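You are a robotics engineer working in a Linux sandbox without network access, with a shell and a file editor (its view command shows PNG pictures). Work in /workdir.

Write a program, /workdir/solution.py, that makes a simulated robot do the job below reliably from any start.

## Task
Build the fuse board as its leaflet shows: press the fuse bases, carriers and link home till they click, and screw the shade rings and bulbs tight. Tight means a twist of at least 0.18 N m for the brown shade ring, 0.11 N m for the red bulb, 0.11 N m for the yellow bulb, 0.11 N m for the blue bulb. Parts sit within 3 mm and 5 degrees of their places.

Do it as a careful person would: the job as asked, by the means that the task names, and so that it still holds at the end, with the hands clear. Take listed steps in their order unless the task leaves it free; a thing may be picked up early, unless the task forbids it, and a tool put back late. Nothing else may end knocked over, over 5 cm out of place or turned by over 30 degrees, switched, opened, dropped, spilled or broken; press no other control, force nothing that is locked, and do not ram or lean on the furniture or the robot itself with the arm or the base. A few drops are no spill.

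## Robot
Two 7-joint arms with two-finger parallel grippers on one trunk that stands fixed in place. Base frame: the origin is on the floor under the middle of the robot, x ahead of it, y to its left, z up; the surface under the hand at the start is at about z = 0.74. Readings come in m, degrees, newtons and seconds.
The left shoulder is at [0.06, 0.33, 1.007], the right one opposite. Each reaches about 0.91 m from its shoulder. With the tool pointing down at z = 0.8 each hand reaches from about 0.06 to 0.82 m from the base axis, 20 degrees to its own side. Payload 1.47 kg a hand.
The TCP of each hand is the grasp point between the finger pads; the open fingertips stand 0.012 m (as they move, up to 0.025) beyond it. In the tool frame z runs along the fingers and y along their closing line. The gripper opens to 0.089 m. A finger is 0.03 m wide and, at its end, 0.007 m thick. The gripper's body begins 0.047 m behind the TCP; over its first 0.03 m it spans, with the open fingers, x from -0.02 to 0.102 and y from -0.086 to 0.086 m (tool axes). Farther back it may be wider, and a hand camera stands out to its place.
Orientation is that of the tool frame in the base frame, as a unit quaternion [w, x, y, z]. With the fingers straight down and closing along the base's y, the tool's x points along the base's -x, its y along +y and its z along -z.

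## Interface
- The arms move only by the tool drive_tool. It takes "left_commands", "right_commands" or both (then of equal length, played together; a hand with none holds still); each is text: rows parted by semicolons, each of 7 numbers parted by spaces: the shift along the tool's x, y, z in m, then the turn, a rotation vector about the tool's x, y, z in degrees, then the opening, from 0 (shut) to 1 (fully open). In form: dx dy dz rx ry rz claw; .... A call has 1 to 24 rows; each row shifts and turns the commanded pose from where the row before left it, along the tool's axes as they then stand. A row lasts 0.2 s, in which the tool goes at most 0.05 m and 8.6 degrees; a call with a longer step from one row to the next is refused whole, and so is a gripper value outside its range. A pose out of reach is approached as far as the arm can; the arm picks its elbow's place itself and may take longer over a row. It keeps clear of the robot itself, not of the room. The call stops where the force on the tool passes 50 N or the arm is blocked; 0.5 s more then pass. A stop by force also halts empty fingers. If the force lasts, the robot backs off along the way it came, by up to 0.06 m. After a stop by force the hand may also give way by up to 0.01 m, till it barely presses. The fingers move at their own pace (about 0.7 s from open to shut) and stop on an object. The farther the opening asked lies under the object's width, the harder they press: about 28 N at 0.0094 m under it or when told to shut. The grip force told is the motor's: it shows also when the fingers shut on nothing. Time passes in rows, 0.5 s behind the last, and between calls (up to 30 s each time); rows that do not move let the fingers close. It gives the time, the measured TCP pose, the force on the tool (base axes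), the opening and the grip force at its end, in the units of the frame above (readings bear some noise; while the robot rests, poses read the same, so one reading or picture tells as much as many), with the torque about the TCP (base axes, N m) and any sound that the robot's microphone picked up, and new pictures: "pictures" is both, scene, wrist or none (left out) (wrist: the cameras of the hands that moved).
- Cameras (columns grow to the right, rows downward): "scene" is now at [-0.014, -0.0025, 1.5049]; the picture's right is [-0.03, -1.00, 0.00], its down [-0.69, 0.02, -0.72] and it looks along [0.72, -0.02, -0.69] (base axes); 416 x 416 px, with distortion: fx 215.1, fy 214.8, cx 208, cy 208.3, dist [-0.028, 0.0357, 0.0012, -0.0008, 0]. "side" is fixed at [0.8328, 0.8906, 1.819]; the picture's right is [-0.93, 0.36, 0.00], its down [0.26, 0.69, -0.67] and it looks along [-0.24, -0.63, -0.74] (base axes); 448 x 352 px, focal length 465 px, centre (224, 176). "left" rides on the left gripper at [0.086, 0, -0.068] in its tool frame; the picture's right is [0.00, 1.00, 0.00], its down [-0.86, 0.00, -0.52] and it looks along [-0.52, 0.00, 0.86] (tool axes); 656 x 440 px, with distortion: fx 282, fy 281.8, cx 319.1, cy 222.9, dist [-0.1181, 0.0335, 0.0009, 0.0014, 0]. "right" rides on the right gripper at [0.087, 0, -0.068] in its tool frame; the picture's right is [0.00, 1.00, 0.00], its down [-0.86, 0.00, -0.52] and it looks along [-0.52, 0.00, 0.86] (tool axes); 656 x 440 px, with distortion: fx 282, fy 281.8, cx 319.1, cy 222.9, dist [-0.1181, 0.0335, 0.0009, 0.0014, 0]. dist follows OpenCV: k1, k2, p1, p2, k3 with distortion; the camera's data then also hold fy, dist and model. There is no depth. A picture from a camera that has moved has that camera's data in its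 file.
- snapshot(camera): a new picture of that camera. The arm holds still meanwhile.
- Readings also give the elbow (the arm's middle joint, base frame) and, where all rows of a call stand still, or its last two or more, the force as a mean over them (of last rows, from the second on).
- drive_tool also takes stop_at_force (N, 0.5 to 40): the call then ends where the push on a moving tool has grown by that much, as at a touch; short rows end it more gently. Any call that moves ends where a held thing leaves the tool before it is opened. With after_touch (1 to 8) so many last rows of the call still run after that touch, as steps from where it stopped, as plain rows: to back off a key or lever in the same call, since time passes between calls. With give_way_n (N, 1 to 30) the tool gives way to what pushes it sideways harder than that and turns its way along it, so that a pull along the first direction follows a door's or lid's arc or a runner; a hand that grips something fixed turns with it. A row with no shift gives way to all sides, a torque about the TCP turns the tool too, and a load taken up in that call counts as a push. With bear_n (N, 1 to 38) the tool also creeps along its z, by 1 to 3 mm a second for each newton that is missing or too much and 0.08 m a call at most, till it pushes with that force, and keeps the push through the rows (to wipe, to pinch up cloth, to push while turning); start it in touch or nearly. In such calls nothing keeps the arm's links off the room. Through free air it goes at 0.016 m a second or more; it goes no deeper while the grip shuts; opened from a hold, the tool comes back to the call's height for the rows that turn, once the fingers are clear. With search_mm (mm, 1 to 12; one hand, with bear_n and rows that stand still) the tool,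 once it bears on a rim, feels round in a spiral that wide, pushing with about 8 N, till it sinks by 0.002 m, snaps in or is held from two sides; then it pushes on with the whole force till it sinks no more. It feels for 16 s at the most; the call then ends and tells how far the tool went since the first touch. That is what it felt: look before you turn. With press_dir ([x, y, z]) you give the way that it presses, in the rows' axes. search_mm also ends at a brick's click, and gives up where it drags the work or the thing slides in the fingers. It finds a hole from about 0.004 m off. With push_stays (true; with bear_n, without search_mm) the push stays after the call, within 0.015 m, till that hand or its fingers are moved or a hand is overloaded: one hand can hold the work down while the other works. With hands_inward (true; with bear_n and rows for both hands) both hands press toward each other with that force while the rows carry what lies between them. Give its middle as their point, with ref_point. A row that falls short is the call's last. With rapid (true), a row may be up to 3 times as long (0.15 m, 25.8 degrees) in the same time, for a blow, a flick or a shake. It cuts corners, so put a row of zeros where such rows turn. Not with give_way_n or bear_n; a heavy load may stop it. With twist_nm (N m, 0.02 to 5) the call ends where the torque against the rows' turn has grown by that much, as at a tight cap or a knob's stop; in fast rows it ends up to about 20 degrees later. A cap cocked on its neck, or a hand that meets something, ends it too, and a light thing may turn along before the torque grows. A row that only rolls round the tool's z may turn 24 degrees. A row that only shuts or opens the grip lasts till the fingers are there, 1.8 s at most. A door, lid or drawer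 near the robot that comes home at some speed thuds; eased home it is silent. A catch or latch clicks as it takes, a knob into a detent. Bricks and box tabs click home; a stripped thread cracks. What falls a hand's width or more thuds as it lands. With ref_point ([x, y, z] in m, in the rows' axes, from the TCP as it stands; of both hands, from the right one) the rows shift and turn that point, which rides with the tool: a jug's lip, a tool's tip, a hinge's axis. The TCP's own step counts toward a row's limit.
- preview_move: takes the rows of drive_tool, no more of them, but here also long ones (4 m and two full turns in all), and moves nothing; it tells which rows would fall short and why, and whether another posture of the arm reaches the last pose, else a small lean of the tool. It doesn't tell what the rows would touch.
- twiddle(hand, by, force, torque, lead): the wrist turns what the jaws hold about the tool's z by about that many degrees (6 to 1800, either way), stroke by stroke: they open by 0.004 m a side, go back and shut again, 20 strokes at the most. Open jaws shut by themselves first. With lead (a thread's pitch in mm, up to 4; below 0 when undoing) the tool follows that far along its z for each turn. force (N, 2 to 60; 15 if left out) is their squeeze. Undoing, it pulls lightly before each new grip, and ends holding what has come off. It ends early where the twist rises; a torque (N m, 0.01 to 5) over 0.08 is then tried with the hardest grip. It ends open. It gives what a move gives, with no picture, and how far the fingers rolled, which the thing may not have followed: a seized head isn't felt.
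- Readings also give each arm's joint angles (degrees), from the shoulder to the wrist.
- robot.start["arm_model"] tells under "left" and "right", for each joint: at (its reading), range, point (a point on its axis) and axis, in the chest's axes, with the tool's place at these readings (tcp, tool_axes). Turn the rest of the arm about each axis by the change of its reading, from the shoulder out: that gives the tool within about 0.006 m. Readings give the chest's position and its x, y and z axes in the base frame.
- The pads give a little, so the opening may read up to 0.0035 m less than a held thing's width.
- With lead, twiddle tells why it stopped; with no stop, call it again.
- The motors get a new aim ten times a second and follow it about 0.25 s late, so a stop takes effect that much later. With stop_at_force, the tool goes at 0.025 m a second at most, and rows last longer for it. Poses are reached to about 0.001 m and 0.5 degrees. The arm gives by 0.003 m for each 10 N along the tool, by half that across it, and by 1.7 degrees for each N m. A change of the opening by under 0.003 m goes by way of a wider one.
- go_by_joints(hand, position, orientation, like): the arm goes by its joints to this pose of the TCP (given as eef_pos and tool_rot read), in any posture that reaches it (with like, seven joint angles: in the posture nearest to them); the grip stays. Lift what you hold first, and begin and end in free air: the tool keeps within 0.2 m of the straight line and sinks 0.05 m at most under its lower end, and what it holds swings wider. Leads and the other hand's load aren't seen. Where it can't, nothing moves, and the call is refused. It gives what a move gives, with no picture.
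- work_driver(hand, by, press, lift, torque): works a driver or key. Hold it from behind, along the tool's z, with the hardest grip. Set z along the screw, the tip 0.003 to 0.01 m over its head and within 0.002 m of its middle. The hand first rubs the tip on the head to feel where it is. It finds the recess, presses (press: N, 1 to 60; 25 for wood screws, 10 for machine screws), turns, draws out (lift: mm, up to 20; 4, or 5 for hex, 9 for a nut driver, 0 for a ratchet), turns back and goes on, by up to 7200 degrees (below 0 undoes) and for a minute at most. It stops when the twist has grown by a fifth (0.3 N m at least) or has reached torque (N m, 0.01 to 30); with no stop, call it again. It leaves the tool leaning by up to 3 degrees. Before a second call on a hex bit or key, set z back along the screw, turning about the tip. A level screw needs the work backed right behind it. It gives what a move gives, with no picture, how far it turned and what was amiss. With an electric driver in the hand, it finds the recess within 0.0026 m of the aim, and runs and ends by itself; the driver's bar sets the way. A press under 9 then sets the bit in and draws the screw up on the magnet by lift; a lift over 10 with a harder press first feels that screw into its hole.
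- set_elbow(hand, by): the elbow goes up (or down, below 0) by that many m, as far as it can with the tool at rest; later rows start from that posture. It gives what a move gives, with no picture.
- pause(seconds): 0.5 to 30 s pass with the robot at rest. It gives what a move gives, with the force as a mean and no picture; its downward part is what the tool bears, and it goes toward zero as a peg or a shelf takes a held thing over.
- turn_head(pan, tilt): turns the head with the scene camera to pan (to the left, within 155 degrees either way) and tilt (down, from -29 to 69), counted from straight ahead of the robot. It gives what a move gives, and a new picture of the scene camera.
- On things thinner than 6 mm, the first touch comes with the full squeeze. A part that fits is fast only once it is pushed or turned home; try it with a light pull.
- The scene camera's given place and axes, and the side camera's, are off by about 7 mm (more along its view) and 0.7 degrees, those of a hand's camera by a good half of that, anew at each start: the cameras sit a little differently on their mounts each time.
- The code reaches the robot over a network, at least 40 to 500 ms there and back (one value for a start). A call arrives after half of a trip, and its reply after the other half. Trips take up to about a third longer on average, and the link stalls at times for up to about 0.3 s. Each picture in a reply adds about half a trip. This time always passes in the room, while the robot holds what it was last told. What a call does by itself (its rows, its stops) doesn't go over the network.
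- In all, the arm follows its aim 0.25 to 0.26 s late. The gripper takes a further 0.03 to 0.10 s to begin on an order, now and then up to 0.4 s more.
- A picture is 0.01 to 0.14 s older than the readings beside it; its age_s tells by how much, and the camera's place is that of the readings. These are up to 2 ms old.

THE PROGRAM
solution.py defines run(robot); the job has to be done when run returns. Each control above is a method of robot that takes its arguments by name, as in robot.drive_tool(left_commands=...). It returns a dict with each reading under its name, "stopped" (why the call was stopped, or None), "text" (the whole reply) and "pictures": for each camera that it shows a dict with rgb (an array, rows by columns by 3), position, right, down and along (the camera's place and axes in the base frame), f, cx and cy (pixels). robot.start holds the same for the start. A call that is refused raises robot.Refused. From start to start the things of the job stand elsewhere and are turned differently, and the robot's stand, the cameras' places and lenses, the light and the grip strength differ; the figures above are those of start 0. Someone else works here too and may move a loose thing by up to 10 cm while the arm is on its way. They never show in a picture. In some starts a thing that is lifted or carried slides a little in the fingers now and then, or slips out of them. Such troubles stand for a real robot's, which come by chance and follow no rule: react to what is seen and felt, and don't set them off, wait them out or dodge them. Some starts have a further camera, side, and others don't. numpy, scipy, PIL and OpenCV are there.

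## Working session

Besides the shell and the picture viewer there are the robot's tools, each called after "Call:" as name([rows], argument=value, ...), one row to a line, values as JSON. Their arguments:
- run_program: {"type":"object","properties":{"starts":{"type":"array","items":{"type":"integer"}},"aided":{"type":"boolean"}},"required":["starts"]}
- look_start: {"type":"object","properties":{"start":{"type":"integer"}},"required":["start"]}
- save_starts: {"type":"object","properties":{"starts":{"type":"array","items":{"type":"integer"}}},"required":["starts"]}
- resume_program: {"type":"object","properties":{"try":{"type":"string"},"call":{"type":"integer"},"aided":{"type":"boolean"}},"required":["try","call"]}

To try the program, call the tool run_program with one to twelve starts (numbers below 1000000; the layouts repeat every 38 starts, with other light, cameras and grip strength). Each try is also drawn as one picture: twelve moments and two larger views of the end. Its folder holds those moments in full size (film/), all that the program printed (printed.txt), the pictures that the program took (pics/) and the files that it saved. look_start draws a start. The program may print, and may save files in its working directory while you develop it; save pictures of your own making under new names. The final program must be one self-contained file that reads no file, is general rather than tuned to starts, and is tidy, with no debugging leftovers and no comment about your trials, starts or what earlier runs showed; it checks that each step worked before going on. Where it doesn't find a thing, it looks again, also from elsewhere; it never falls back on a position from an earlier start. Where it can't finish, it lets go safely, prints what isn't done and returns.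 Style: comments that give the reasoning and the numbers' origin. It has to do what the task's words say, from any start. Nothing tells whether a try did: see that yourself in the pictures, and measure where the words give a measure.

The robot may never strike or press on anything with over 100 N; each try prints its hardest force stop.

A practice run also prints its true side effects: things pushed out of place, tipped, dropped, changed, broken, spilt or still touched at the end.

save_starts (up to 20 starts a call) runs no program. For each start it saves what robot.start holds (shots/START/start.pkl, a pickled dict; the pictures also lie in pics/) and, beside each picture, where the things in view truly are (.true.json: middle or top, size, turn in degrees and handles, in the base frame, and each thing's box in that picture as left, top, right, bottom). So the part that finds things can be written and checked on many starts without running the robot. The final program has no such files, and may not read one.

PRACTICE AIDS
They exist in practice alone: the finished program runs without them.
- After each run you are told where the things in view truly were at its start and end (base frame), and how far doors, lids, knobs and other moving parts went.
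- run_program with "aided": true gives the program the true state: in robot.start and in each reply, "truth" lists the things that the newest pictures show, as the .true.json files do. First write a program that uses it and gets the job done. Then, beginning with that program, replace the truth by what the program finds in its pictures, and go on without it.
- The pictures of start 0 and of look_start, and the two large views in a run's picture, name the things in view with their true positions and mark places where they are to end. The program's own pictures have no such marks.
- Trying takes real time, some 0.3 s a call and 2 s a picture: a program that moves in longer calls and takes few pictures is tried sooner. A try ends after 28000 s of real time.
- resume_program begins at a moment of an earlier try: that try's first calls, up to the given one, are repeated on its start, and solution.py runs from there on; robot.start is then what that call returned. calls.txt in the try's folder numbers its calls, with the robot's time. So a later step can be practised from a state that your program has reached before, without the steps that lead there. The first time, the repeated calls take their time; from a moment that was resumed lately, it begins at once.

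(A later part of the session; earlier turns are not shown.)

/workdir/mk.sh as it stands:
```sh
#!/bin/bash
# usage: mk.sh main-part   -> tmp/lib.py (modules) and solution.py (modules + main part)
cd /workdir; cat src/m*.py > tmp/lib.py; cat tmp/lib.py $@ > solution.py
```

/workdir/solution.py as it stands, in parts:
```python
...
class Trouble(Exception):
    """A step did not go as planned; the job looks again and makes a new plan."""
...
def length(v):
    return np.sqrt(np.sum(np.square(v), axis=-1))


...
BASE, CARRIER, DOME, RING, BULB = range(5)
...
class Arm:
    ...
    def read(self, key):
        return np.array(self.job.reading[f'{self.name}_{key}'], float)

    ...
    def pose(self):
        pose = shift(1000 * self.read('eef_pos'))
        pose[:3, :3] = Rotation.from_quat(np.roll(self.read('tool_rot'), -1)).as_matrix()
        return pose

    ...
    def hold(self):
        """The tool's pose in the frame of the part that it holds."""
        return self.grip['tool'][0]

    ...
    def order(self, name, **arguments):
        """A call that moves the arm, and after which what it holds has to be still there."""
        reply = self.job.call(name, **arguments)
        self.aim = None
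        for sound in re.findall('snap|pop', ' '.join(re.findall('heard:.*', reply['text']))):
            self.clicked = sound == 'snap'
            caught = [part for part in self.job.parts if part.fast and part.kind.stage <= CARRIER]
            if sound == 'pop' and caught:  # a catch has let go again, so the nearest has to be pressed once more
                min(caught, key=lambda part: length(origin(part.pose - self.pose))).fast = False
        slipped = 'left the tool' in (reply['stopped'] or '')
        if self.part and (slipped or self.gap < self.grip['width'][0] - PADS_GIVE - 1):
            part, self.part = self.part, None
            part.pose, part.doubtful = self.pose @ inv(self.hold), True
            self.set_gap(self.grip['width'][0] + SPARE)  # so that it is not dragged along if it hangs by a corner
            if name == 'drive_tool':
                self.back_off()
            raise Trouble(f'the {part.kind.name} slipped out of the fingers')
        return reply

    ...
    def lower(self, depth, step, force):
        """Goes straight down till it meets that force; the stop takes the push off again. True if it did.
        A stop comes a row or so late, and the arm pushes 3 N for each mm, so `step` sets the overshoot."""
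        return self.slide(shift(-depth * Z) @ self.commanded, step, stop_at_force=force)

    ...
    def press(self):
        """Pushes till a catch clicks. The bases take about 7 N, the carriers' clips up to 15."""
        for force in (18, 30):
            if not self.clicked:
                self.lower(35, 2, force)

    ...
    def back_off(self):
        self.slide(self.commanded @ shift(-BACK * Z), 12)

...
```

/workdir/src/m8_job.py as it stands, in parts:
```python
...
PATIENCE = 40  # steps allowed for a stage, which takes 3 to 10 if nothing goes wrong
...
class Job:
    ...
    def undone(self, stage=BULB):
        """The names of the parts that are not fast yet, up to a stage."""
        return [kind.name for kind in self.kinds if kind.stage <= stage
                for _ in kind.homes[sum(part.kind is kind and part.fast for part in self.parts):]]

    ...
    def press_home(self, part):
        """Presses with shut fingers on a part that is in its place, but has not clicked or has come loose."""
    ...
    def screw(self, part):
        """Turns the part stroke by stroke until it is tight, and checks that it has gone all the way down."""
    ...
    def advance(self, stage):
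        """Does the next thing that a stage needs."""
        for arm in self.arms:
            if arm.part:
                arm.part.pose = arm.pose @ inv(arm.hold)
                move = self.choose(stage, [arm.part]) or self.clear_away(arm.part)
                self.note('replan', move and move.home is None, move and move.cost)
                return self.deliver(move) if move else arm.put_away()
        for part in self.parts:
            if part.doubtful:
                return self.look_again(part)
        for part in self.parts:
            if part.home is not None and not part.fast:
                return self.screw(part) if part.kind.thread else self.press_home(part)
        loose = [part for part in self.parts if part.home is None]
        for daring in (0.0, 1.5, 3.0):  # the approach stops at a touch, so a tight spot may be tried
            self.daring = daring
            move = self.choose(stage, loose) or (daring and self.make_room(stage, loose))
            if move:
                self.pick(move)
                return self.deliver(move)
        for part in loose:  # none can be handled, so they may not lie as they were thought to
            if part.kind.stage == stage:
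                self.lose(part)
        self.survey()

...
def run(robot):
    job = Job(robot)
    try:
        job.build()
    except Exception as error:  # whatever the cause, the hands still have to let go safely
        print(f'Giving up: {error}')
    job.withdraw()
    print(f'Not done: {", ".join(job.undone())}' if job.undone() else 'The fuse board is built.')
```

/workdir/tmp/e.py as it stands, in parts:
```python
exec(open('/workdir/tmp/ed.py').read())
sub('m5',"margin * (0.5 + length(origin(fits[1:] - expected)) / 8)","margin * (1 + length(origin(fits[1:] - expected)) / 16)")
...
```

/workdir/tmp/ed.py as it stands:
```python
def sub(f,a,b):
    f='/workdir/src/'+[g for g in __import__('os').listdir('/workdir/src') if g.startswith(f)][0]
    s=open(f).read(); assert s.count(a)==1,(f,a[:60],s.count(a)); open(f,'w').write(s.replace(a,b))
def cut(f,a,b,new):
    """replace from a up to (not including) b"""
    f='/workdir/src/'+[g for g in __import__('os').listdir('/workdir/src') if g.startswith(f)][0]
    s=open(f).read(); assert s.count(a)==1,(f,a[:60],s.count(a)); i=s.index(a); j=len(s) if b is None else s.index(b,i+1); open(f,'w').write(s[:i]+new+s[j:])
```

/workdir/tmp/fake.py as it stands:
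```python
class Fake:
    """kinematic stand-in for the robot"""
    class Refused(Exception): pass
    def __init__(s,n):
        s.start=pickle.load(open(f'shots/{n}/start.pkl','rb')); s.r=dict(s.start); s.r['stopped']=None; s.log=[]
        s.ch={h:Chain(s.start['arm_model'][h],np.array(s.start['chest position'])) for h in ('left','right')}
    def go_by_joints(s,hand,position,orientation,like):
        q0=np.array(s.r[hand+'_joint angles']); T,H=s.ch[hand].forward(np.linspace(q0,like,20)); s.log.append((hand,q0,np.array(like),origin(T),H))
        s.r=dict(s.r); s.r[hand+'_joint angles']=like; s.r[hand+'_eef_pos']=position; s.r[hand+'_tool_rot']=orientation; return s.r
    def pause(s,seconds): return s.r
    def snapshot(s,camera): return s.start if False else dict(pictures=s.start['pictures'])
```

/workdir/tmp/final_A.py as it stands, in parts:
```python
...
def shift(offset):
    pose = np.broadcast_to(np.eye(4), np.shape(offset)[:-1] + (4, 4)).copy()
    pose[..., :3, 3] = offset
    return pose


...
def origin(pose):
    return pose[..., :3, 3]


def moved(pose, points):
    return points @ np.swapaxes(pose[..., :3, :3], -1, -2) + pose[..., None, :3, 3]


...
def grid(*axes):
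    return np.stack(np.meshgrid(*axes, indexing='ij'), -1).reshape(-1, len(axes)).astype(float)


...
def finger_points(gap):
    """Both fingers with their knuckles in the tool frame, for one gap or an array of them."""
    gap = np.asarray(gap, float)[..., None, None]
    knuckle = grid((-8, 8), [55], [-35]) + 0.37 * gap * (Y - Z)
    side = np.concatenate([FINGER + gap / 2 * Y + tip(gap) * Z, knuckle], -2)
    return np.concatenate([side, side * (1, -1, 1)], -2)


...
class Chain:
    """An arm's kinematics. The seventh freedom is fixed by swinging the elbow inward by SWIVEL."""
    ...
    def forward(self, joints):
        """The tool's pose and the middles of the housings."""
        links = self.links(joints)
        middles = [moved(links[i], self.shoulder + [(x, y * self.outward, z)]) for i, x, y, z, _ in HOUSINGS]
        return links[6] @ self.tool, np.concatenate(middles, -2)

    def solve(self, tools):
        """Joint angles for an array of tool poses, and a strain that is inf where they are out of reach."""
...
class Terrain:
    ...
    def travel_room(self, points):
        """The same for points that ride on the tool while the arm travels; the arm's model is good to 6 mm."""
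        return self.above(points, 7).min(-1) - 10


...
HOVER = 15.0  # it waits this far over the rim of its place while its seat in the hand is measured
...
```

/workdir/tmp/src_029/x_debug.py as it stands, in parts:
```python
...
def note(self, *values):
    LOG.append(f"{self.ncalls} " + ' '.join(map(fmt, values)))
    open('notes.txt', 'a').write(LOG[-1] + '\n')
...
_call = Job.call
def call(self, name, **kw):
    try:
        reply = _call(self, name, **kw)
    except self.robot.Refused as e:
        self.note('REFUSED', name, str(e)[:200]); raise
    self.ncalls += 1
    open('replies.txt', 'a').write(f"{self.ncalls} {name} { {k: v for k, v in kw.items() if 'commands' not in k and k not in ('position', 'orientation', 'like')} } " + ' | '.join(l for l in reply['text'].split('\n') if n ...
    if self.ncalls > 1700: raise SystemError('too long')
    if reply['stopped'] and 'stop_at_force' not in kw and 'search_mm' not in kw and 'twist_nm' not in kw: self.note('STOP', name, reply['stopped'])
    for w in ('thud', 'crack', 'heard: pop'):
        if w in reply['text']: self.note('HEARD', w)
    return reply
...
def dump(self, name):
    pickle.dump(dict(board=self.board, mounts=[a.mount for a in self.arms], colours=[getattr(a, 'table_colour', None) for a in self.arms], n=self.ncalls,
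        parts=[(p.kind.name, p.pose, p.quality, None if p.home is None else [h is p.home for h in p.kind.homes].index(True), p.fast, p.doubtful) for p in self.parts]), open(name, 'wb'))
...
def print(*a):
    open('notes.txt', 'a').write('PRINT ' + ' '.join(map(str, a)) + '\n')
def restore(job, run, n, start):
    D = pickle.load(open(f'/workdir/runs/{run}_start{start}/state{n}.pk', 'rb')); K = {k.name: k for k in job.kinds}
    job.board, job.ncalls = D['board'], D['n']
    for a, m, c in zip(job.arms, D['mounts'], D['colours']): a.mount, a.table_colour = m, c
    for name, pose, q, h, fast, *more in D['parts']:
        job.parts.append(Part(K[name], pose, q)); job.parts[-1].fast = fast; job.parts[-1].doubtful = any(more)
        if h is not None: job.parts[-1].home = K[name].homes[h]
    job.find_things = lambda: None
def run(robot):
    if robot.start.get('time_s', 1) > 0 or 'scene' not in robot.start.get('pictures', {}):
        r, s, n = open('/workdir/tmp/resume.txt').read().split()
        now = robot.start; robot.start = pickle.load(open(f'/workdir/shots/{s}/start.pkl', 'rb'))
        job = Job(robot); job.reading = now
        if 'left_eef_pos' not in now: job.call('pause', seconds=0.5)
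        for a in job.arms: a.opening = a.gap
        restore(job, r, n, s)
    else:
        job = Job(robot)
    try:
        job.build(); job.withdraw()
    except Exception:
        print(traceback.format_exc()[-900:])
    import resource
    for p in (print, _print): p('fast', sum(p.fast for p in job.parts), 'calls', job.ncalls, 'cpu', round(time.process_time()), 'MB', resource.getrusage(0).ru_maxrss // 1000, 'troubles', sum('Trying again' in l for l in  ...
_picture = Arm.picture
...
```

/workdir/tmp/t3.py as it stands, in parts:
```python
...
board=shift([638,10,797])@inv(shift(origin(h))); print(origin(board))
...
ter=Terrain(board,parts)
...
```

```bash
cd /workdir && cat >> tmp/t3.py <<'E'
print('solve0',ch.solve(T0[None]),j0); print('solve1',ch.solve(T1[None]),j1)
hov=shift((kc.entry+HOVER)*Z)@board@kc.homes[0]@hold; j2=ch.solve(hov[None])[0][0]; print('hover',origin(hov),j2, 2*j1-j0)
for name,a in (('planned',ch.solve(T0[None])[0][0]),('actual',j0)):
    tools,hs=ch.forward(np.linspace(a,j2,41)); r=ter.travel_room(moved(tools,pts)); print(name,r.round(0))
print(len(kc.shape.sparse),kc.shape.sparse.min(0),kc.shape.sparse.max(0),kc.shape.skin.min(0),kc.shape.skin.max(0))
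E
python3 tmp/t3.py | tail -9; grep -n "def terrain" -A 6 src/m8_job.py
```

```text
[670.8 -47.6 887.4] [692.3 -50.  864.1] room7 41.0 room0 50.8 [719.7 -61.3 864. ]
[675.1 -59.7 886.9] [696.  -63.2 863.2] room7 27.6 room0 39.9 [675.9 -63.3 843.6]
[678.5 -71.5 886.2] [698.8 -75.8 862.1] room7 28.5 room0 38.4 [675.9 -76.9 844.5]
solve0 (array([[ 85.2,  37.5, -50.4, 126.6, -46.8, -43.7, 140. ]]), array([0.])) [ 80.9  34.4 -44.5 127.5 -44.8 -41.2 134.9]
solve1 (array([[ 69.4,  38.9, -48.3, 109.2,   2.9,  10.9,  58.6]]), array([inf])) [ 66.3  36.9 -45.4 109.2  -6.5  11.   65.7]
hover [ 637.4 -163.2  869.8] [ 51.9  39.3 -46.6  91.2  31.4  62.5  -3. ] [ 51.7  39.4 -46.3  90.9  31.8  63.2  -3.5]
planned [84. 84. 85. 85. 85. 78. 78. 79. 81. 72. 64. 43. 24. 15.  1.  8. 25. 33. 43. 34. 33. 31. 39. 46. 41. 27. 17. 14. 10. 12.  8.  7.  5.  4.  2.  2.  1.  2.  2.  3.  5.]
actual [84. 84. 83. 83. 82. 74. 73. 74. 70. 65. 49. 28. 14. -2. -9. -2.  8. 18. 32. 19. 19. 19. 39. 38. 36. 18. 15. 12.  9.  6.  5.  3.  2.  1.  1.  0.  0.  1.  2.  3.  5.]
123 [-12.5 -26.  -19. ] [12.5 26.  19. ] [-11.5 -25.5 -18.5] [11.5 25.5 18.5]
35:    def terrain(self, *without):
36-        return Terrain(self.board, [part for part in self.parts if part not in without], self.daring)
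37-
38-    def bench(self):
39-        """The terrain without the loose parts."""
40-        return Terrain(self.board, [part for part in self.parts if part.home is not None])
41-
```

```bash
cd /workdir && cp -r src src_A && sed -n 1,62p src/m8_job.py; grep -n "clicked" src/m*.py; grep -n "def press_home" -A 22 src/m8_job.py; sed -n '/def look_again/,/def follow_board/p' src/m8_job.py | head -70; grep -n "def adopt" -A 22 src/m8_job.py
```

```text
# ---------------------------------------------------------------- the job

WHOLE_BENCH = -350, 250, -530, 425, -45, 55  # the box, in the board's frame, that the arms can clear
# Spots in the board's frame for each hand's camera, so close that every place shows in several pictures.
SURVEY = {'left': [(-170, 20), (-170, 180), (-170, 340), (-30, 380), (-30, 220), (110, 360), (110, 210), (110, 50)],
          'right': [(-210, -80), (-210, -250), (-190, -410), (-60, -250), (-50, -420), (100, -420), (100, -270),
                    (110, -110)]}
WIDE_FIT = 12, 9, 6, 4, 3, 2  # pixels, narrowing from what a rough guess of the board is off
PATIENCE = 40  # steps allowed for a stage, which takes 3 to 10 if nothing goes wrong
OVER_TWIST = 0.25  # N m beyond the twist asked: a running thread takes up to 0.2, and readings are off by 0.05


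class Job:
    def __init__(self, robot):
        self.robot, self.reading = robot, robot.start
        self.arms = [Arm(self, 'left'), Arm(self, 'right')]
        self.kinds, self.parts, self.leads, self.board = kit(), [], [], None
        self.patience, self.daring = PATIENCE, 0.0
        self.angles = itertools.cycle([(0, 0, 280), (-100, 0, 220), (-30, 90, 220), (-30, -90, 220)])

    def call(self, name, **arguments):
        reply = getattr(self.robot, name)(**arguments)
        if 'left_eef_pos' in reply:
            self.reading = reply
        return reply

    def other(self, arm):
        return self.arms[1 - self.arms.index(arm)]

    def on_board(self, *point):
        return moved(self.board, np.array([point], float))[0]

    def terrain(self, *without):
        return Terrain(self.board, [part for part in self.parts if part not in without], self.daring)

    def bench(self):
        """The terrain without the loose parts."""
        return Terrain(self.board, [part for part in self.parts if part.home is not None])

    def missing(self):
        return [kind for kind in self.kinds for _ in kind.homes[sum(part.kind is kind for part in self.parts):]]

    def free_homes(self, kind):
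        return [home for home in kind.homes if not any(part.home is home for part in self.parts)]

    def undone(self, stage=BULB):
        """The names of the parts that are not fast yet, up to a stage."""
        return [kind.name for kind in self.kinds if kind.stage <= stage
                for _ in kind.homes[sum(part.kind is kind and part.fast for part in self.parts):]]

    # ------------------------------------------------------------ looking

    def calibrate(self, scene):
        """Finds the board, and both hand cameras' mounts, from pictures taken with the wrist turned all round.
        The head's picture gives the first guess; it is searched over all that both arms can reach at the
        board's height, 42 mm over the table."""
        self.board = shift(origin(spot_board(View(scene), np.array([620, 0, 740 - TABLE_TOP]), 220, 4)[1]))
        for arm in self.arms:
            arm.mount = CAMERA
            arm.tuck()
src/m5_find.py:16:    """A part that has been found. `home` is set once it sits on the board, `fast` once it has clicked
src/m6_motion.py:21:        self.clicked = False  # whether a catch has been heard to take
src/m6_motion.py:55:            self.clicked = sound == 'snap'
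src/m6_motion.py:102:            if not self.clicked:
src/m6_motion.py:104:                self.job.note('pressed', force, origin(self.pose), self.clicked, self.read('wrist_force'))
src/m8_job.py:262:        depth, snaps, arm.clicked = kind.entry - kind.thread, kind.stage <= CARRIER, False
src/m8_job.py:270:        if not (arm.clicked or within(depth - 2 if snaps else 3)):
src/m8_job.py:272:            self.note('searched', origin(arm.pose) - origin(tool), arm.clicked)
src/m8_job.py:276:        seated = arm.clicked if snaps else within(4 if kind.thread else 16)
src/m8_job.py:288:            print(f'{kind.name}: {"clicked" if snaps else "seated"}')
src/m8_job.py:291:        """Presses with shut fingers on a part that is in its place, but has not clicked or has come loose."""
src/m8_job.py:298:        arm.clicked = False
src/m8_job.py:301:        part.fast = arm.clicked or abs(arm.pose[2, 3] - tool[2, 3] + 8) < 2  # no click, if it was home already
src/m8_job.py:302:        self.note('press_home', part.kind.name, arm.clicked, origin(arm.pose - tool))
290:    def press_home(self, part):
291-        """Presses with shut fingers on a part that is in its place, but has not clicked or has come loose."""
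292-        terrain = self.terrain()
293-        top = origin(part.pose) - terrain.above(origin(part.pose)[None], 2)[0] * Z
294-        arm, tool = plan_press(self.arms, part, top + 8 * Z, terrain)
295-        self.other(arm).park(terrain)
296-        arm.set_gap(0)
297-        arm.go(tool, terrain)
298-        arm.clicked = False
299-        arm.lower(20, 0.8, 3)
300-        arm.press()
301-        part.fast = arm.clicked or abs(arm.pose[2, 3] - tool[2, 3] + 8) < 2  # no click, if it was home already
302-        self.note('press_home', part.kind.name, arm.clicked, origin(arm.pose - tool))
303-        if not part.fast:
304-            part.home, part.doubtful = None, True
305-        arm.back_off()
306-        if not part.fast:
307-            raise Trouble(f'the {part.kind.name} could not be pressed home')
308-        print(f'{part.kind.name}: pressed home')
309-
310-    # ------------------------------------------------------------ screwing
311-
312-    def stroke(self, arm, poses):
    def look_again(self, part):
        """Seeks a part near its last place, and then everywhere."""
        self.seek_near(part)
        if part.kind in self.missing():
            self.survey()
        for found in self.parts:
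            found.unmoved |= found.kind is part.kind and max(difference(part.kind, found.pose, part.pose)) < 3

    def confirm(self, part, view):
        """Checks in a close picture that a part still lies where it did, and refines its place.
        Edges decide, as the glossy parts mirror their surroundings when they are seen at a slant."""
        swing = 0 if part.kind.shape.round and lean(part.pose) < 10 else 10
        reach, spreads = (9, 9, 0, 0, 0, swing), (2, 2, 0.2, 0.4, 0.4, 2)
        pose, score = relocate(part.kind.shape, part.pose, view, self.terrain(part), reach, spreads)
        self.note('confirm', score, difference(part.kind, pose, part.pose))
        if score > 0.4:  # a part scores 0.5 and more, its empty place under 0.3
            part.pose = pose
        elif not part.unmoved:
            raise Trouble(f'the {part.kind.name} is not where it was')

    def measure_grip(self, arm, terrain):
        """Finds how the part sits in the hand. It can only have slid along the pads or turned on them,
        except that a bulb's ball may sit any way. The fingers hide much of it, the black link most of all,
        so a slide needs strong evidence until the part has missed its place."""
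        kind, view, expected, axes = arm.part.kind, arm.picture(), arm.pose @ inv(arm.hold), arm.pose[:3, :3]
        spreads = (0.6, 0.4, 0.6, 1.5, 1.5, 1.5) if kind.stage == BULB else (0.6, 0.1, 0.6, 0.1, 1.2, 0.1)
        margin = 0.03 if arm.missed else 0.22 if (kind.stage, kind.shape.colour) == (CARRIER, DARK) else 0.12
        pose, score = relocate(kind.shape, expected, view, terrain, (12, 0, 12, 0, 21, 0), spreads, axes, margin)
        self.note('grip', score, (origin(pose) - origin(expected)) @ axes, turn_of(pose @ inv(expected)) @ axes)
        if score > 0.3:
            arm.grip['tool'] = inv(pose) @ arm.pose

    def inspect(self, arm, part):
        """Follows the board, and checks in the same picture that a part without a click sits at the right
        height, within the task's 3 mm."""
        view = arm.look(origin(part.pose) * (1, 0.7, 1), np.array([-130, 0, 190]), self.terrain())
        self.follow_board([view])
        if part.kind.stage >= DOME:
            reach, spreads = (0, 0, 24, 0, 0, 0), (0.1, 0.1, 2, 0.5, 0.5, 0.5)
            pose, score = relocate(part.kind.shape, part.pose, view, self.terrain(part), reach, spreads)
            self.note('seat', score, origin(pose) - origin(part.pose), lean(pose))
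            if score < 0.3 or length(origin(pose - part.pose)) > 2.8:
                part.home, part.fast, part.doubtful = None, False, True
                raise Trouble(f'the {part.kind.name} does not look seated')

    # ------------------------------------------------------------ handling

    def pick(self, move):
        """Comes in with the fingers as far open as there is room for, and checks the part's place before
        and the fingers' gap after the grip."""
        arm, part, width, terrain = move.arm, move.part, move.grip['width'][0], self.terrain()
        self.note('move', part.kind.name, arm.name, width, 180 - lean(part.pose @ move.approach), 180 - lean(move.grip['tool'][0]), move.home is None, move.cost, self.daring)
        openings = np.minimum(width + np.array([SPARE, 10, 13, 16]), FULL_GAP)
        roomy = terrain.finger_room(part.pose @ move.approach, np.minimum(openings + 3, FULL_GAP)) > 0
        opening = openings[roomy].max(initial=openings[0])
        self.other(arm).park(terrain)
        arm.set_gap(opening)
        arm.go(part.pose @ move.approach @ shift(-BACK * Z), terrain)
        part.doubtful = True
        self.confirm(part, arm.picture())
        tool = part.pose @ move.approach
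        arm.slide(tool @ shift((10 - BACK) * Z))
        if not arm.slide(tool, 4, stop_at_force=6):
            arm.set_gap(width - SQUEEZE)
            self.note('gap', arm.gap - width)
            if -PADS_GIVE < arm.gap - width < 2.5:
                arm.part, arm.grip, arm.missed, part.doubtful = part, move.grip, False, False
                if not arm.slide(shift(LIFT * Z) @ tool, 5, stop_at_force=10):
                    return
                arm.part, part.doubtful = None, True
```

```bash
cd /workdir && cat > tmp/e1.py <<'E'
exec(open('/workdir/tmp/ed.py').read())
sub('m6', "        self.clicked = False  # whether a catch has been heard to take\n", "")
cut('m6', "        for sound in re.findall('snap|pop'", "        slipped = ", "")
sub('m6', "            if not self.clicked:", "            if not self.job.clicked:")
sub('m6', "origin(self.pose), self.clicked,", "origin(self.pose), self.job.clicked,")
sub('m8', """        self.patience, self.daring = PATIENCE, 0.0
""", """        self.patience, self.daring = PATIENCE, 0.0
        self.catches, self.clicked = 0, False  # how many catches hold, and whether one has just been heard to take
""")
sub('m8', """            self.reading = reply
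        return reply
""", """            self.reading = reply
        for sound in re.findall('snap|pop', ' '.join(re.findall('heard:.*', reply['text']))):
            self.hear(sound)
        return reply

    def hear(self, sound):
        \"\"\"Counts the catches. A pop does not tell which one has let go, so all their parts count as loose
        until the count is right again. Those nearest to the working hand, the lower one, are pressed first.\"\"\"
        self.clicked = sound == 'snap'
        self.catches += 1 if self.clicked else -1
        if not self.clicked:
            hand = min((origin(arm.pose) for arm in self.arms), key=lambda place: place[2])
            self.parts = sorted(self.parts, key=lambda part: length(origin(part.pose) - hand))
            for part in self.with_catch():
                part.fast = False

    def with_catch(self):
        \"\"\"The parts on the board that a catch has to hold.\"\"\"
        return [part for part in self.parts if part.home is not None and part.kind.stage <= CARRIER]
""")
sub('m8', "depth, snaps, arm.clicked = ", "depth, snaps, self.clicked = ")
sub('m8', "if not (arm.clicked or within", "if not (self.clicked or within")
sub('m8', "origin(tool), arm.clicked)", "origin(tool), self.clicked)")
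sub('m8', "seated = arm.clicked if snaps", "seated = self.clicked if snaps")
cut('m8', "        arm.clicked = False\n", "    # ------------------------------------------------------------ screwing", """        self.clicked, part.fast = False, True  # unless a pop is heard, or it stays too high
        arm.lower(20, 0.8, 3)
        arm.press()
        seated = self.clicked or abs(arm.pose[2, 3] - tool[2, 3] + 8) < 2  # no click, if it was home already
        self.note('press_home', part.kind.name, self.clicked, origin(arm.pose - tool), self.catches)
        if not seated:
            part.home, part.fast, part.doubtful = None, False, True
        arm.back_off()
        if not seated:
            raise Trouble(f'the {part.kind.name} could not be pressed home')
        print(f'{part.kind.name}: {"clicked when pressed again" if self.clicked else "was home already"}')

    def secure(self, part):
        \"\"\"Makes fast a part that is in its place. None needs pressing once every catch has been heard to hold.\"\"\"
        if part.kind.thread:
            self.screw(part)
        elif self.catches != len(self.with_catch()):
            self.press_home(part)
        else:
            for each in self.with_catch():
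                each.fast = True

""")
sub('m8', "                return self.screw(part) if part.kind.thread else self.press_home(part)", "                return self.secure(part)")
sub('m8', """    print(f'Not done: {", ".join(job.undone())}' if job.undone() else 'The fuse board is built.')""",
"""    undone = job.undone() + ['a catch that was not heard to take'] * (len(job.with_catch()) - job.catches)
    print(f'Not done: {", ".join(undone)}' if undone else f'The fuse board is built; {job.catches} catches hold.')""")
sub('x_debug', """    try:
        reply = _call(self, name, **kw)
""", """    before = self.reading
    try:
        reply = _call(self, name, **kw)
        if name == 'go_by_joints':
            h = kw['hand']; a = self.arms[h == 'right']
            open('legs.txt', 'a').write(repr((self.ncalls + 1, h, list(before[h + '_joint angles']), kw['like'], list(reply[h + '_joint angles']), float(a.gap), bool(a.part), reply['time_s'] - before['time_s'])) + '\\n')
""")
sub('x_debug', "p('fast', sum(p.fast for p in job.parts), ", "p('fast', sum(p.fast for p in job.parts), 'catches', job.catches, ")
sub('x_debug', "    job.find_things = lambda: None", "    job.find_things = lambda: None; job.catches = sum(p.fast for p in job.with_catch())")
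E
python3 tmp/e1.py && grep -n "fast" src/m8_job.py | head -30; sed -n '/def survey/,/def lose/p' src/m8_job.py | head -70; ./mk.sh src/x_debug.py && python3 -m py_compile solution.py && echo ok
```

```text
41:                part.fast = False
67:        """The names of the parts that are not fast yet, up to a stage."""
69:                for _ in kind.homes[sum(part.kind is kind and part.fast for part in self.parts):]]
139:                    part.home, part.pose, part.fast = home, self.board @ home, part.kind.stage == DOME
210:                part.home, part.fast, part.doubtful = None, False, True
302:        part.home, part.pose, part.fast = move.home, move.target, seated if snaps else not kind.thread
304:        if part.fast:
316:        self.clicked, part.fast = False, True  # unless a pop is heard, or it stays too high
322:            part.home, part.fast, part.doubtful = None, False, True
329:        """Makes fast a part that is in its place. None needs pressing once every catch has been heard to hold."""
336:                each.fast = True
377:        while not (amiss or part.fast):
382:                part.fast = twist > goal
386:            if not (amiss or part.fast):
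440:            if part.home is not None and not part.fast:
    def survey(self, views=()):
        """Looks over the whole bench, from another angle each time, and adds a second round if need be.
        The first survey sees the board from far apart, which settles the cameras' roll."""
        views, uncalibrated = list(views), self.arms if views else ()
        for _ in range(2):
            self.patience -= 3
            offset = next(self.angles)
            for arm in self.arms[::-1]:
                views += self.look_at(arm, [self.on_board(x, y, MAT_TOP) for x, y in SURVEY[arm.name]], [offset])
            self.follow_board(views, uncalibrated)
            self.take_stock(views, np.array(WHOLE_BENCH))
            for lead in {lead.kind: lead for lead in self.leads}.values():
                if lead.kind in self.missing():
                    self.seek_near(lead)
            if not self.missing():
                return

    def seek_near(self, lead):
        """Looks closely, from four sides, at a place and as far round it as someone may have moved a part."""
        x, y, _ = origin(inv(self.board) @ lead.pose)
        spot = self.on_board(x, y, MAT_TOP)
        arm = min(self.arms, key=lambda arm: length(arm.chain.shoulder - spot))
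        views = self.look_at(arm, [spot], [(-90, 0, 260), (0, 90, 260), (40, 0, 270), (0, -90, 260)])
        if lead in self.parts:
            self.lose(lead)
        self.take_stock(views, np.array([x - 160, x + 160, y - 160, y + 160, -45, 100]))  # 100 mm and a part's size

    def look_again(self, part):
        """Seeks a part near its last place, and then everywhere."""
        self.seek_near(part)
        if part.kind in self.missing():
            self.survey()
        for found in self.parts:
            found.unmoved |= found.kind is part.kind and max(difference(part.kind, found.pose, part.pose)) < 3

    def confirm(self, part, view):
        """Checks in a close picture that a part still lies where it did, and refines its place.
        Edges decide, as the glossy parts mirror their surroundings when they are seen at a slant."""
        swing = 0 if part.kind.shape.round and lean(part.pose) < 10 else 10
        reach, spreads = (9, 9, 0, 0, 0, swing), (2, 2, 0.2, 0.4, 0.4, 2)
        pose, score = relocate(part.kind.shape, part.pose, view, self.terrain(part), reach, spreads)
        self.note('confirm', score, difference(part.kind, pose, part.pose))
        if score > 0.4:  # a part scores 0.5 and more, its empty place under 0.3
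            part.pose = pose
        elif not part.unmoved:
            raise Trouble(f'the {part.kind.name} is not where it was')

    def measure_grip(self, arm, terrain):
        """Finds how the part sits in the hand. It can only have slid along the pads or turned on them,
        except that a bulb's ball may sit any way. The fingers hide much of it, the black link most of all,
        so a slide needs strong evidence until the part has missed its place."""
        kind, view, expected, axes = arm.part.kind, arm.picture(), arm.pose @ inv(arm.hold), arm.pose[:3, :3]
        spreads = (0.6, 0.4, 0.6, 1.5, 1.5, 1.5) if kind.stage == BULB else (0.6, 0.1, 0.6, 0.1, 1.2, 0.1)
        margin = 0.03 if arm.missed else 0.22 if (kind.stage, kind.shape.colour) == (CARRIER, DARK) else 0.12
        pose, score = relocate(kind.shape, expected, view, terrain, (12, 0, 12, 0, 21, 0), spreads, axes, margin)
        self.note('grip', score, (origin(pose) - origin(expected)) @ axes, turn_of(pose @ inv(expected)) @ axes)
        if score > 0.3:
            arm.grip['tool'] = inv(pose) @ arm.pose

    def inspect(self, arm, part):
        """Follows the board, and checks in the same picture that a part without a click sits at the right
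        height, within the task's 3 mm."""
        view = arm.look(origin(part.pose) * (1, 0.7, 1), np.array([-130, 0, 190]), self.terrain())
        self.follow_board([view])
        if part.kind.stage >= DOME:
            reach, spreads = (0, 0, 24, 0, 0, 0), (0.1, 0.1, 2, 0.5, 0.5, 0.5)
            pose, score = relocate(part.kind.shape, part.pose, view, self.terrain(part), reach, spreads)
            self.note('seat', score, origin(pose) - origin(part.pose), lean(pose))
            if score < 0.3 or length(origin(pose - part.pose)) > 2.8:
                part.home, part.fast, part.doubtful = None, False, True
ok
```

Call:
run_program(starts=[71779,570200,23], aided=true)

```text
start 71779: the program ran to its end; ended at 1595 s after 772 calls; force stops 0; side effects: none; picture: runs/043_start71779/film.png
truly, at the start (base frame, m): cream lamp dome middle [0.608, -0.551, 0.752], turned 57.0 degrees; cream lamp dome middle [0.514, -0.448, 0.758], turned -101.0 degrees; cream lamp dome middle [0.607, -0.42, 0.764], turned -169.0 degrees; large fuse base middle [0.61, 0.237, 0.767], turned 147.0 degrees; large fuse carrier middle [0.506, 0.028, 0.759], turned 113.0 degrees; brown shade ring middle [0.692, -0.299, 0.758], turned -79.0 degrees; red bulb middle [0.571, -0.307, 0.789], turned -66.0 degrees; medium fuse base middle [0.613, 0.12, 0.765], turned -90.0 degrees; medium fuse carrier middle [0.699, 0.264, 0.771], turned -168.0 degrees; brown shade ring middle [0.738, -0.383, 0.758], turned 90.0 degrees; yellow bulb middle [0.741, -0.549, 0.777], turned 160.0 degrees; small fuse base middle [0.509, 0.109, 0.751], turned 16.0 degrees; small fuse carrier middle [0.719, 0.183, 0.766], turned -179.0 degrees; brown shade ring middle [0.72, -0.457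, 0.758], turned 90.0 degrees; blue bulb middle [0.501, -0.378, 0.777], turned 91.0 degrees; black neutral link middle [0.784, 0.218, 0.763], turned -157.0 degrees
truly, at the end (base frame, m): cream lamp dome middle [0.739, -0.164, 0.794], turned 131.0 degrees; cream lamp dome middle [0.739, -0.076, 0.794], turned 36.0 degrees; cream lamp dome middle [0.74, 0.009, 0.794], turned -168.0 degrees; large fuse base middle [0.64, 0.01, 0.797], turned -90.0 degrees; large fuse carrier middle [0.64, 0.01, 0.82], turned 90.0 degrees; brown shade ring middle [0.74, 0.01, 0.812], turned 65.0 degrees; red bulb middle [0.74, 0.01, 0.839], turned 143.0 degrees; medium fuse base middle [0.64, -0.077, 0.795], turned -90.0 degrees; medium fuse carrier middle [0.64, -0.077, 0.815], turned -90.0 degrees; brown shade ring middle [0.74, -0.077, 0.812], turned 127.0 degrees; yellow bulb middle [0.74, -0.077, 0.839], turned 127.0 degrees; small fuse base middle [0.639, -0.164, 0.793], turned -90.0 degrees; small fuse carrier middle [0.64, -0.164, 0.811], turned 90.0 degrees; brown shade ring middle [0.739, -0.164, 0.812], turned 98.0 degrees; blue bulb middle [0.739, -0.164, 0.839], turned -98.0 degrees; black neutral link middle [0.639, -0.223, 0.806], turned -90.0 degrees
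fast 16 catches 7 calls 769 cpu 88 MB 322 troubles 0

start 570200: the program ran to its end; ended at 1663 s after 808 calls; force stops 0; side effects: none; picture: runs/043_start570200/film.png
truly, at the start (base frame, m): cream lamp dome middle [0.427, -0.352, 0.758], turned -137.0 degrees; cream lamp dome middle [0.42, -0.018, 0.759], turned -172.0 degrees; cream lamp dome middle [0.409, -0.127, 0.752], turned -87.0 degrees; large fuse base middle [0.713, 0.278, 0.767], turned 74.0 degrees; large fuse carrier middle [0.728, 0.144, 0.771], turned 175.0 degrees; brown shade ring middle [0.311, -0.212, 0.746], turned -43.0 degrees; red bulb middle [0.576, -0.395, 0.777], turned -92.0 degrees; medium fuse base middle [0.409, 0.343, 0.758], turned -28.0 degrees; medium fuse carrier middle [0.638, 0.405, 0.773], turned -90.0 degrees; brown shade ring middle [0.538, -0.291, 0.758], turned 3.0 degrees; yellow bulb middle [0.728, -0.042, 0.789], turned -58.0 degrees; small fuse base middle [0.412, 0.148, 0.757], turned -117.0 degrees; small fuse carrier middle [0.573, 0.402, 0.764], turned 46.0 degrees; brown shade ring middle [0.712, -0.406, 0.746], turned 44.0 degrees; blue bulb middle [0.486, -0.208, 0.789], turned -87.0 degrees; black neutral link middle [0.735, 0.395, 0.763], turned -142.0 degrees
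truly, at the end (base frame, m): cream lamp dome middle [0.638, -0.015, 0.794], turned -32.0 degrees; cream lamp dome middle [0.638, 0.159, 0.794], turned 167.0 degrees; cream lamp dome middle [0.638, 0.071, 0.794], turned 50.0 degrees; large fuse base middle [0.538, 0.159, 0.797], turned 90.0 degrees; large fuse carrier middle [0.539, 0.159, 0.819], turned -90.0 degrees; brown shade ring middle [0.638, 0.072, 0.812], turned 168.0 degrees; red bulb middle [0.638, 0.159, 0.839], turned -36.0 degrees; medium fuse base middle [0.538, 0.072, 0.795], turned 90.0 degrees; medium fuse carrier middle [0.539, 0.072, 0.815], turned -90.0 degrees; brown shade ring middle [0.638, 0.159, 0.812], turned 15.0 degrees; yellow bulb middle [0.638, 0.072, 0.839], turned 123.0 degrees; small fuse base middle [0.538, -0.015, 0.793], turned 90.0 degrees; small fuse carrier middle [0.539, -0.015, 0.812], turned 90.0 degrees; brown shade ring middle [0.638, -0.015, 0.812], turned 80.0 degrees; blue bulb middle [0.638, -0.015, 0.839], turned -5.0 degrees; black neutral link middle [0.538, -0.074, 0.806], turned 90.0 degrees
fast 16 catches 7 calls 807 cpu 88 MB 326 troubles 1

start 23: the program ran to its end; ended at 1704 s after 866 calls; force stops 0; side effects: none; picture: runs/043_start23/film.png
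truly, at the start (base frame, m): cream lamp dome middle [0.403, -0.273, 0.752], turned -80.0 degrees; cream lamp dome middle [0.519, -0.256, 0.764], turned -31.0 degrees; cream lamp dome middle [0.469, -0.362, 0.764], turned -163.0 degrees; large fuse base middle [0.561, 0.321, 0.767], turned 120.0 degrees; large fuse carrier middle [0.638, 0.22, 0.773], turned -90.0 degrees; brown shade ring middle [0.429, -0.047, 0.754], turned 21.0 degrees; red bulb middle [0.661, -0.21, 0.789], turned -34.0 degrees; medium fuse base middle [0.401, 0.027, 0.753], turned 91.0 degrees; medium fuse carrier middle [0.729, 0.166, 0.766], turned 91.0 degrees; brown shade ring middle [0.341, -0.15, 0.746], turned 154.0 degrees; yellow bulb middle [0.622, -0.373, 0.789], turned 73.0 degrees; small fuse base middle [0.415, 0.327, 0.757], turned 65.0 degrees; small fuse carrier middle [0.7, 0.244, 0.764], turned 86.0 degrees; brown shade ring middle [0.64, -0.284, 0.758], turned 11.0 degrees; blue bulb middle [0.575, -0.455, 0.777], turned -138.0 degrees; black neutral link middle [0.407, 0.186, 0.751], turned 6.0 degrees
truly, at the end (base frame, m): cream lamp dome middle [0.637, 0.024, 0.794], turned -112.0 degrees; cream lamp dome middle [0.637, 0.11, 0.794], turned -173.0 degrees; cream lamp dome middle [0.637, -0.065, 0.794], turned 131.0 degrees; large fuse base middle [0.538, 0.11, 0.797], turned 90.0 degrees; large fuse carrier middle [0.538, 0.11, 0.819], turned -90.0 degrees; brown shade ring middle [0.638, 0.11, 0.812], turned 64.0 degrees; red bulb middle [0.638, 0.11, 0.839], turned -21.0 degrees; medium fuse base middle [0.537, 0.023, 0.795], turned 90.0 degrees; medium fuse carrier middle [0.538, 0.023, 0.816], turned 90.0 degrees; brown shade ring middle [0.637, 0.023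, 0.812], turned 14.0 degrees; yellow bulb middle [0.637, 0.023, 0.839], turned -150.0 degrees; small fuse base middle [0.537, -0.064, 0.793], turned 90.0 degrees; small fuse carrier middle [0.538, -0.064, 0.811], turned -90.0 degrees; brown shade ring middle [0.637, -0.064, 0.812], turned 166.0 degrees; blue bulb middle [0.637, -0.064, 0.839], turned -133.0 degrees; black neutral link middle [0.537, -0.123, 0.806], turned 90.0 degrees
fast 16 catches 7 calls 865 cpu 110 MB 323 troubles 2
```

```bash
cd /workdir; grep -H -E "HEARD|press_home|Trying" runs/043_*/notes.txt | cut -c1-150; cat > tmp/t4.py <<'E'
exec(open('tmp/p3.py').read().split("if __name__")[0])
import glob
np.set_printoptions(suppress=True,precision=1,linewidth=200)
R=[]
for f in sorted(glob.glob('runs/*/legs.txt')):
    s=int(f.split('start')[1].split('/')[0]); st=Fake(s if s==71779 else s%38).start
    ch={h:Chain(st['arm_model'][h],np.array(st['chest position'])) for h in ('left','right')}
    prev=None
    for line in open(f):
        n,h,b,like,a,gap,held,dt=eval(line); b,like,a=map(np.array,(b,like,a))
        planned=prev[2] if prev and prev[0]==n-1 and prev[1]==h else b
        prev=(n,h,like)
        if n<12: continue
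        pts=np.vstack([finger_points(gap),grid((-25,25),(-25,25),[35])]) if held else finger_points(gap)
        P=moved(ch[h].forward(np.linspace(planned,like,21))[0],pts); Q=moved(ch[h].forward(np.linspace(b,a,21))[0],pts)
        Q2=moved(ch[h].forward(np.linspace(planned,a,21))[0],pts)
        dev=length(P-Q).max(1); dz=(P-Q)[...,2].max(1)
        R.append(dict(f=f[5:20],n=n,swing=abs(like-planned)[:6].max(),sw7=abs(like-planned).max(),e0=abs(planned-b).max(),e1=abs(like-a).max(),dev=dev,dz=dz,dev_end=length(P-Q2).max(),way=length(np.diff(P[:,0],axis=0)).sum(),low=P[10,:,2].min(),b=b,like=like,a=a,planned=planned))
print(len(R)); pickle.dump(R,open('tmp/legs.pk','wb'))
sw=np.array([r['swing'] for r in R]); dv=np.array([r['dev'].max() for r in R]); dz=np.array([r['dz'].max() for r in R]); e1=np.array([r['e1'] for r in R]); de=np.array([r['dev_end'] for r in R])
print('posture error pct',np.percentile(e1,[50,75,90,97,100]))
for lo,hi in ((0,10),(10,25),(25,45),(45,70),(70,100),(100,140),(140,400)):
    m=(sw>=lo)&(sw<hi)
    if m.any(): print(lo,hi,m.sum(),'dev',np.percentile(dv[m],[50,90,97,100]),'down',np.percentile(dz[m],[50,90,97,100]),'end only',np.percentile(de[m],[50,90,100]))
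for r in sorted(R,key=lambda r:-r['dev'].max())[:14]: print(r['f'],r['n'],'swing %.0f/%.0f e0 %.0f e1 %.0f way %.0f low %.0f'%(r['swing'],r['sw7'],r['e0'],r['e1'],r['way'],r['low']),r['dev'][::4],r['dz'].max().round(),r['like'],r['a']-r['like'])
E
python3 tmp/t4.py
```

```text
runs/043_start23/notes.txt:PRINT Trying again: the medium fuse carrier slipped out of the fingers
runs/043_start23/notes.txt:PRINT Trying again: the lamp dome is not where it was
runs/043_start570200/notes.txt:112 HEARD heard: pop
runs/043_start570200/notes.txt:126 press_home large fuse base True [-0.31  0.5  -7.89] 2
runs/043_start570200/notes.txt:PRINT Trying again: the medium fuse carrier slipped out of the fingers
runs/043_start71779/notes.txt:262 HEARD heard: pop
runs/043_start71779/notes.txt:267 press_home small fuse carrier True [-0.15  0.02 -7.15] 7
458
posture error pct [  2.2   3.3   4.6   7.9 161. ]
0 10 86 dev [1.1 1.6 1.9 2.7] down [0.4 1.1 1.4 1.6] end only [1.  1.5 2.7]
10 25 76 dev [1.5 2.4 3.  3.8] down [0.6 1.7 2.8 3.5] end only [1.5 2.3 3.8]
25 45 67 dev [ 1.7  4.4  7.7 10.5] down [0.5 1.8 3.3 9.8] end only [1.7 4.2 9. ]
45 70 126 dev [ 2.5  6.4  9.5 22.3] down [ 0.7  4.3  6.6 16.1] end only [ 2.2  6.4 19.3]
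70 100 61 dev [  5.4  12.8  19.  378.8] down [  2.1   8.5  10.5 111.7] end only [  3.8  11.8 378.8]
100 140 42 dev [ 7.  26.8 28.4 29.5] down [ 5.3 17.7 18.7 19.5] end only [ 6.5 26.8 29.5]
043_start23/leg 227 swing 84/160 e0 2 e1 161 way 327 low 872 [  1.2 106.5 196.9 270.2 322.6 378.8] 112.0 [ 129.7   27.6  -79.1  127.   -20.2   65.3 -138.8] [-85.2  23.6  45.  -56.   18.3  -5.7 161. ]
043_start71779/ 598 swing 103/103 e0 0 e1 10 way 611 low 1117 [ 0.  17.7 28.2 28.  17.8  0.4] 19.0 [ 146.    33.  -157.   100.    11.   112.   156.7] [-10.    2.6   4.4  -0.3   3.6   1.3  -5. ]
043_start570200 650 swing 104/104 e0 0 e1 10 way 640 low 1111 [ 0.  17.3 27.4 27.1 16.9  0.9] 18.0 [ 146.    33.  -157.   100.    11.   112.   153.1] [-9.6  2.8  4.2 -0.1  3.5  1.  -4.9]
043_start23/leg 708 swing 107/107 e0 0 e1 10 way 604 low 1110 [ 0.  16.5 26.6 26.6 16.8  0.6] 18.0 [ 146.    33.  -157.   100.    11.   112.   157.2] [-9.8  2.7  4.2 -0.2  3.6  1.1 -4.9]
043_start23/leg 768 swing 102/102 e0 0 e1 10 way 551 low 1113 [ 0.  16.4 26.3 26.5 17.3  0.8] 18.0 [ 146.    33.  -157.   100.    11.   112.   160.1] [-10.3   2.8   4.5  -0.1   3.6   1.2  -5.2]
043_start570200 56 swing 119/119 e0 0 e1 8 way 533 low 1136 [ 0.  15.  25.2 26.2 16.7  1. ] 19.0 [ 146.    33.  -157.   100.    11.   112.    71.9] [-8.5  2.3  3.9 -0.2  2.9  0.9 -4.4]
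043_start570200 712 swing 104/104 e0 0 e1 10 way 572 low 1099 [ 0.  14.4 23.3 23.6 15.5  0.8] 15.0 [ 146.    33.  -157.   100.    11.   112.   160.8] [-9.7  2.3  4.4 -0.5  3.3  1.3 -4.8]
043_start23/leg 597 swing 105/105 e0 0 e1 10 way 584 low 1089 [ 0.  15.  23.2 22.3 13.5  0.9] 15.0 [ 146.    33.  -157.   100.    11.   112.   142.6] [-9.7  2.7  4.3 -0.2  3.3  1.2 -5.2]
043_start570200 562 swing 56/56 e0 1 e1 9 way 312 low 1243 [ 1.1 14.6 21.9 20.8 12.7  0.8] 16.0 [ 146.    33.  -157.   100.    11.   112.   116.3] [-9.2  2.6  4.   0.   3.4  0.9 -4.6]
043_start570200 149 swing 93/93 e0 0 e1 10 way 520 low 1059 [ 0.  12.3 19.  18.6 11.5  1. ] 11.0 [ 146.    33.  -157.   100.    11.   112.   146.8] [-9.6  2.5  4.4 -0.3  3.3  1.3 -4.6]
043_start71779/ 19 swing 124/124 e0 0 e1 6 way 574 low 1111 [ 0.  10.3 17.6 18.4 11.6  1. ] 13.0 [ 146.    33.  -157.   100.    11.   112.   -83.9] [-5.7  1.5  2.4 -0.1  2.1  0.7 -2.9]
043_start71779/ 264 swing 129/129 e0 0 e1 6 way 666 low 1039 [ 0.   9.5 16.8 18.7 12.7  0.8] 12.0 [ 146.    33.  -157.   100.    11.   112.  -107.4] [-5.5  1.5  2.4  0.1  2.1  0.5 -2.8]
043_start570200 394 swing 52/52 e0 2 e1 8 way 336 low 1242 [ 1.  12.6 18.5 17.6 10.7  0.8] 14.0 [ 146.    33.  -157.   100.    11.   112.    50.7] [-8.2  2.   3.6 -0.3  2.9  1.  -4.3]
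043_start71779/ 202 swing 85/85 e0 0 e1 10 way 465 low 1066 [ 0.  12.  18.3 17.9 11.3  1.1] 10.0 [ 146.   33. -157.  100.   11.  112.  143.] [-9.5  2.7  4.2  0.   3.5  1.  -4.8]
```

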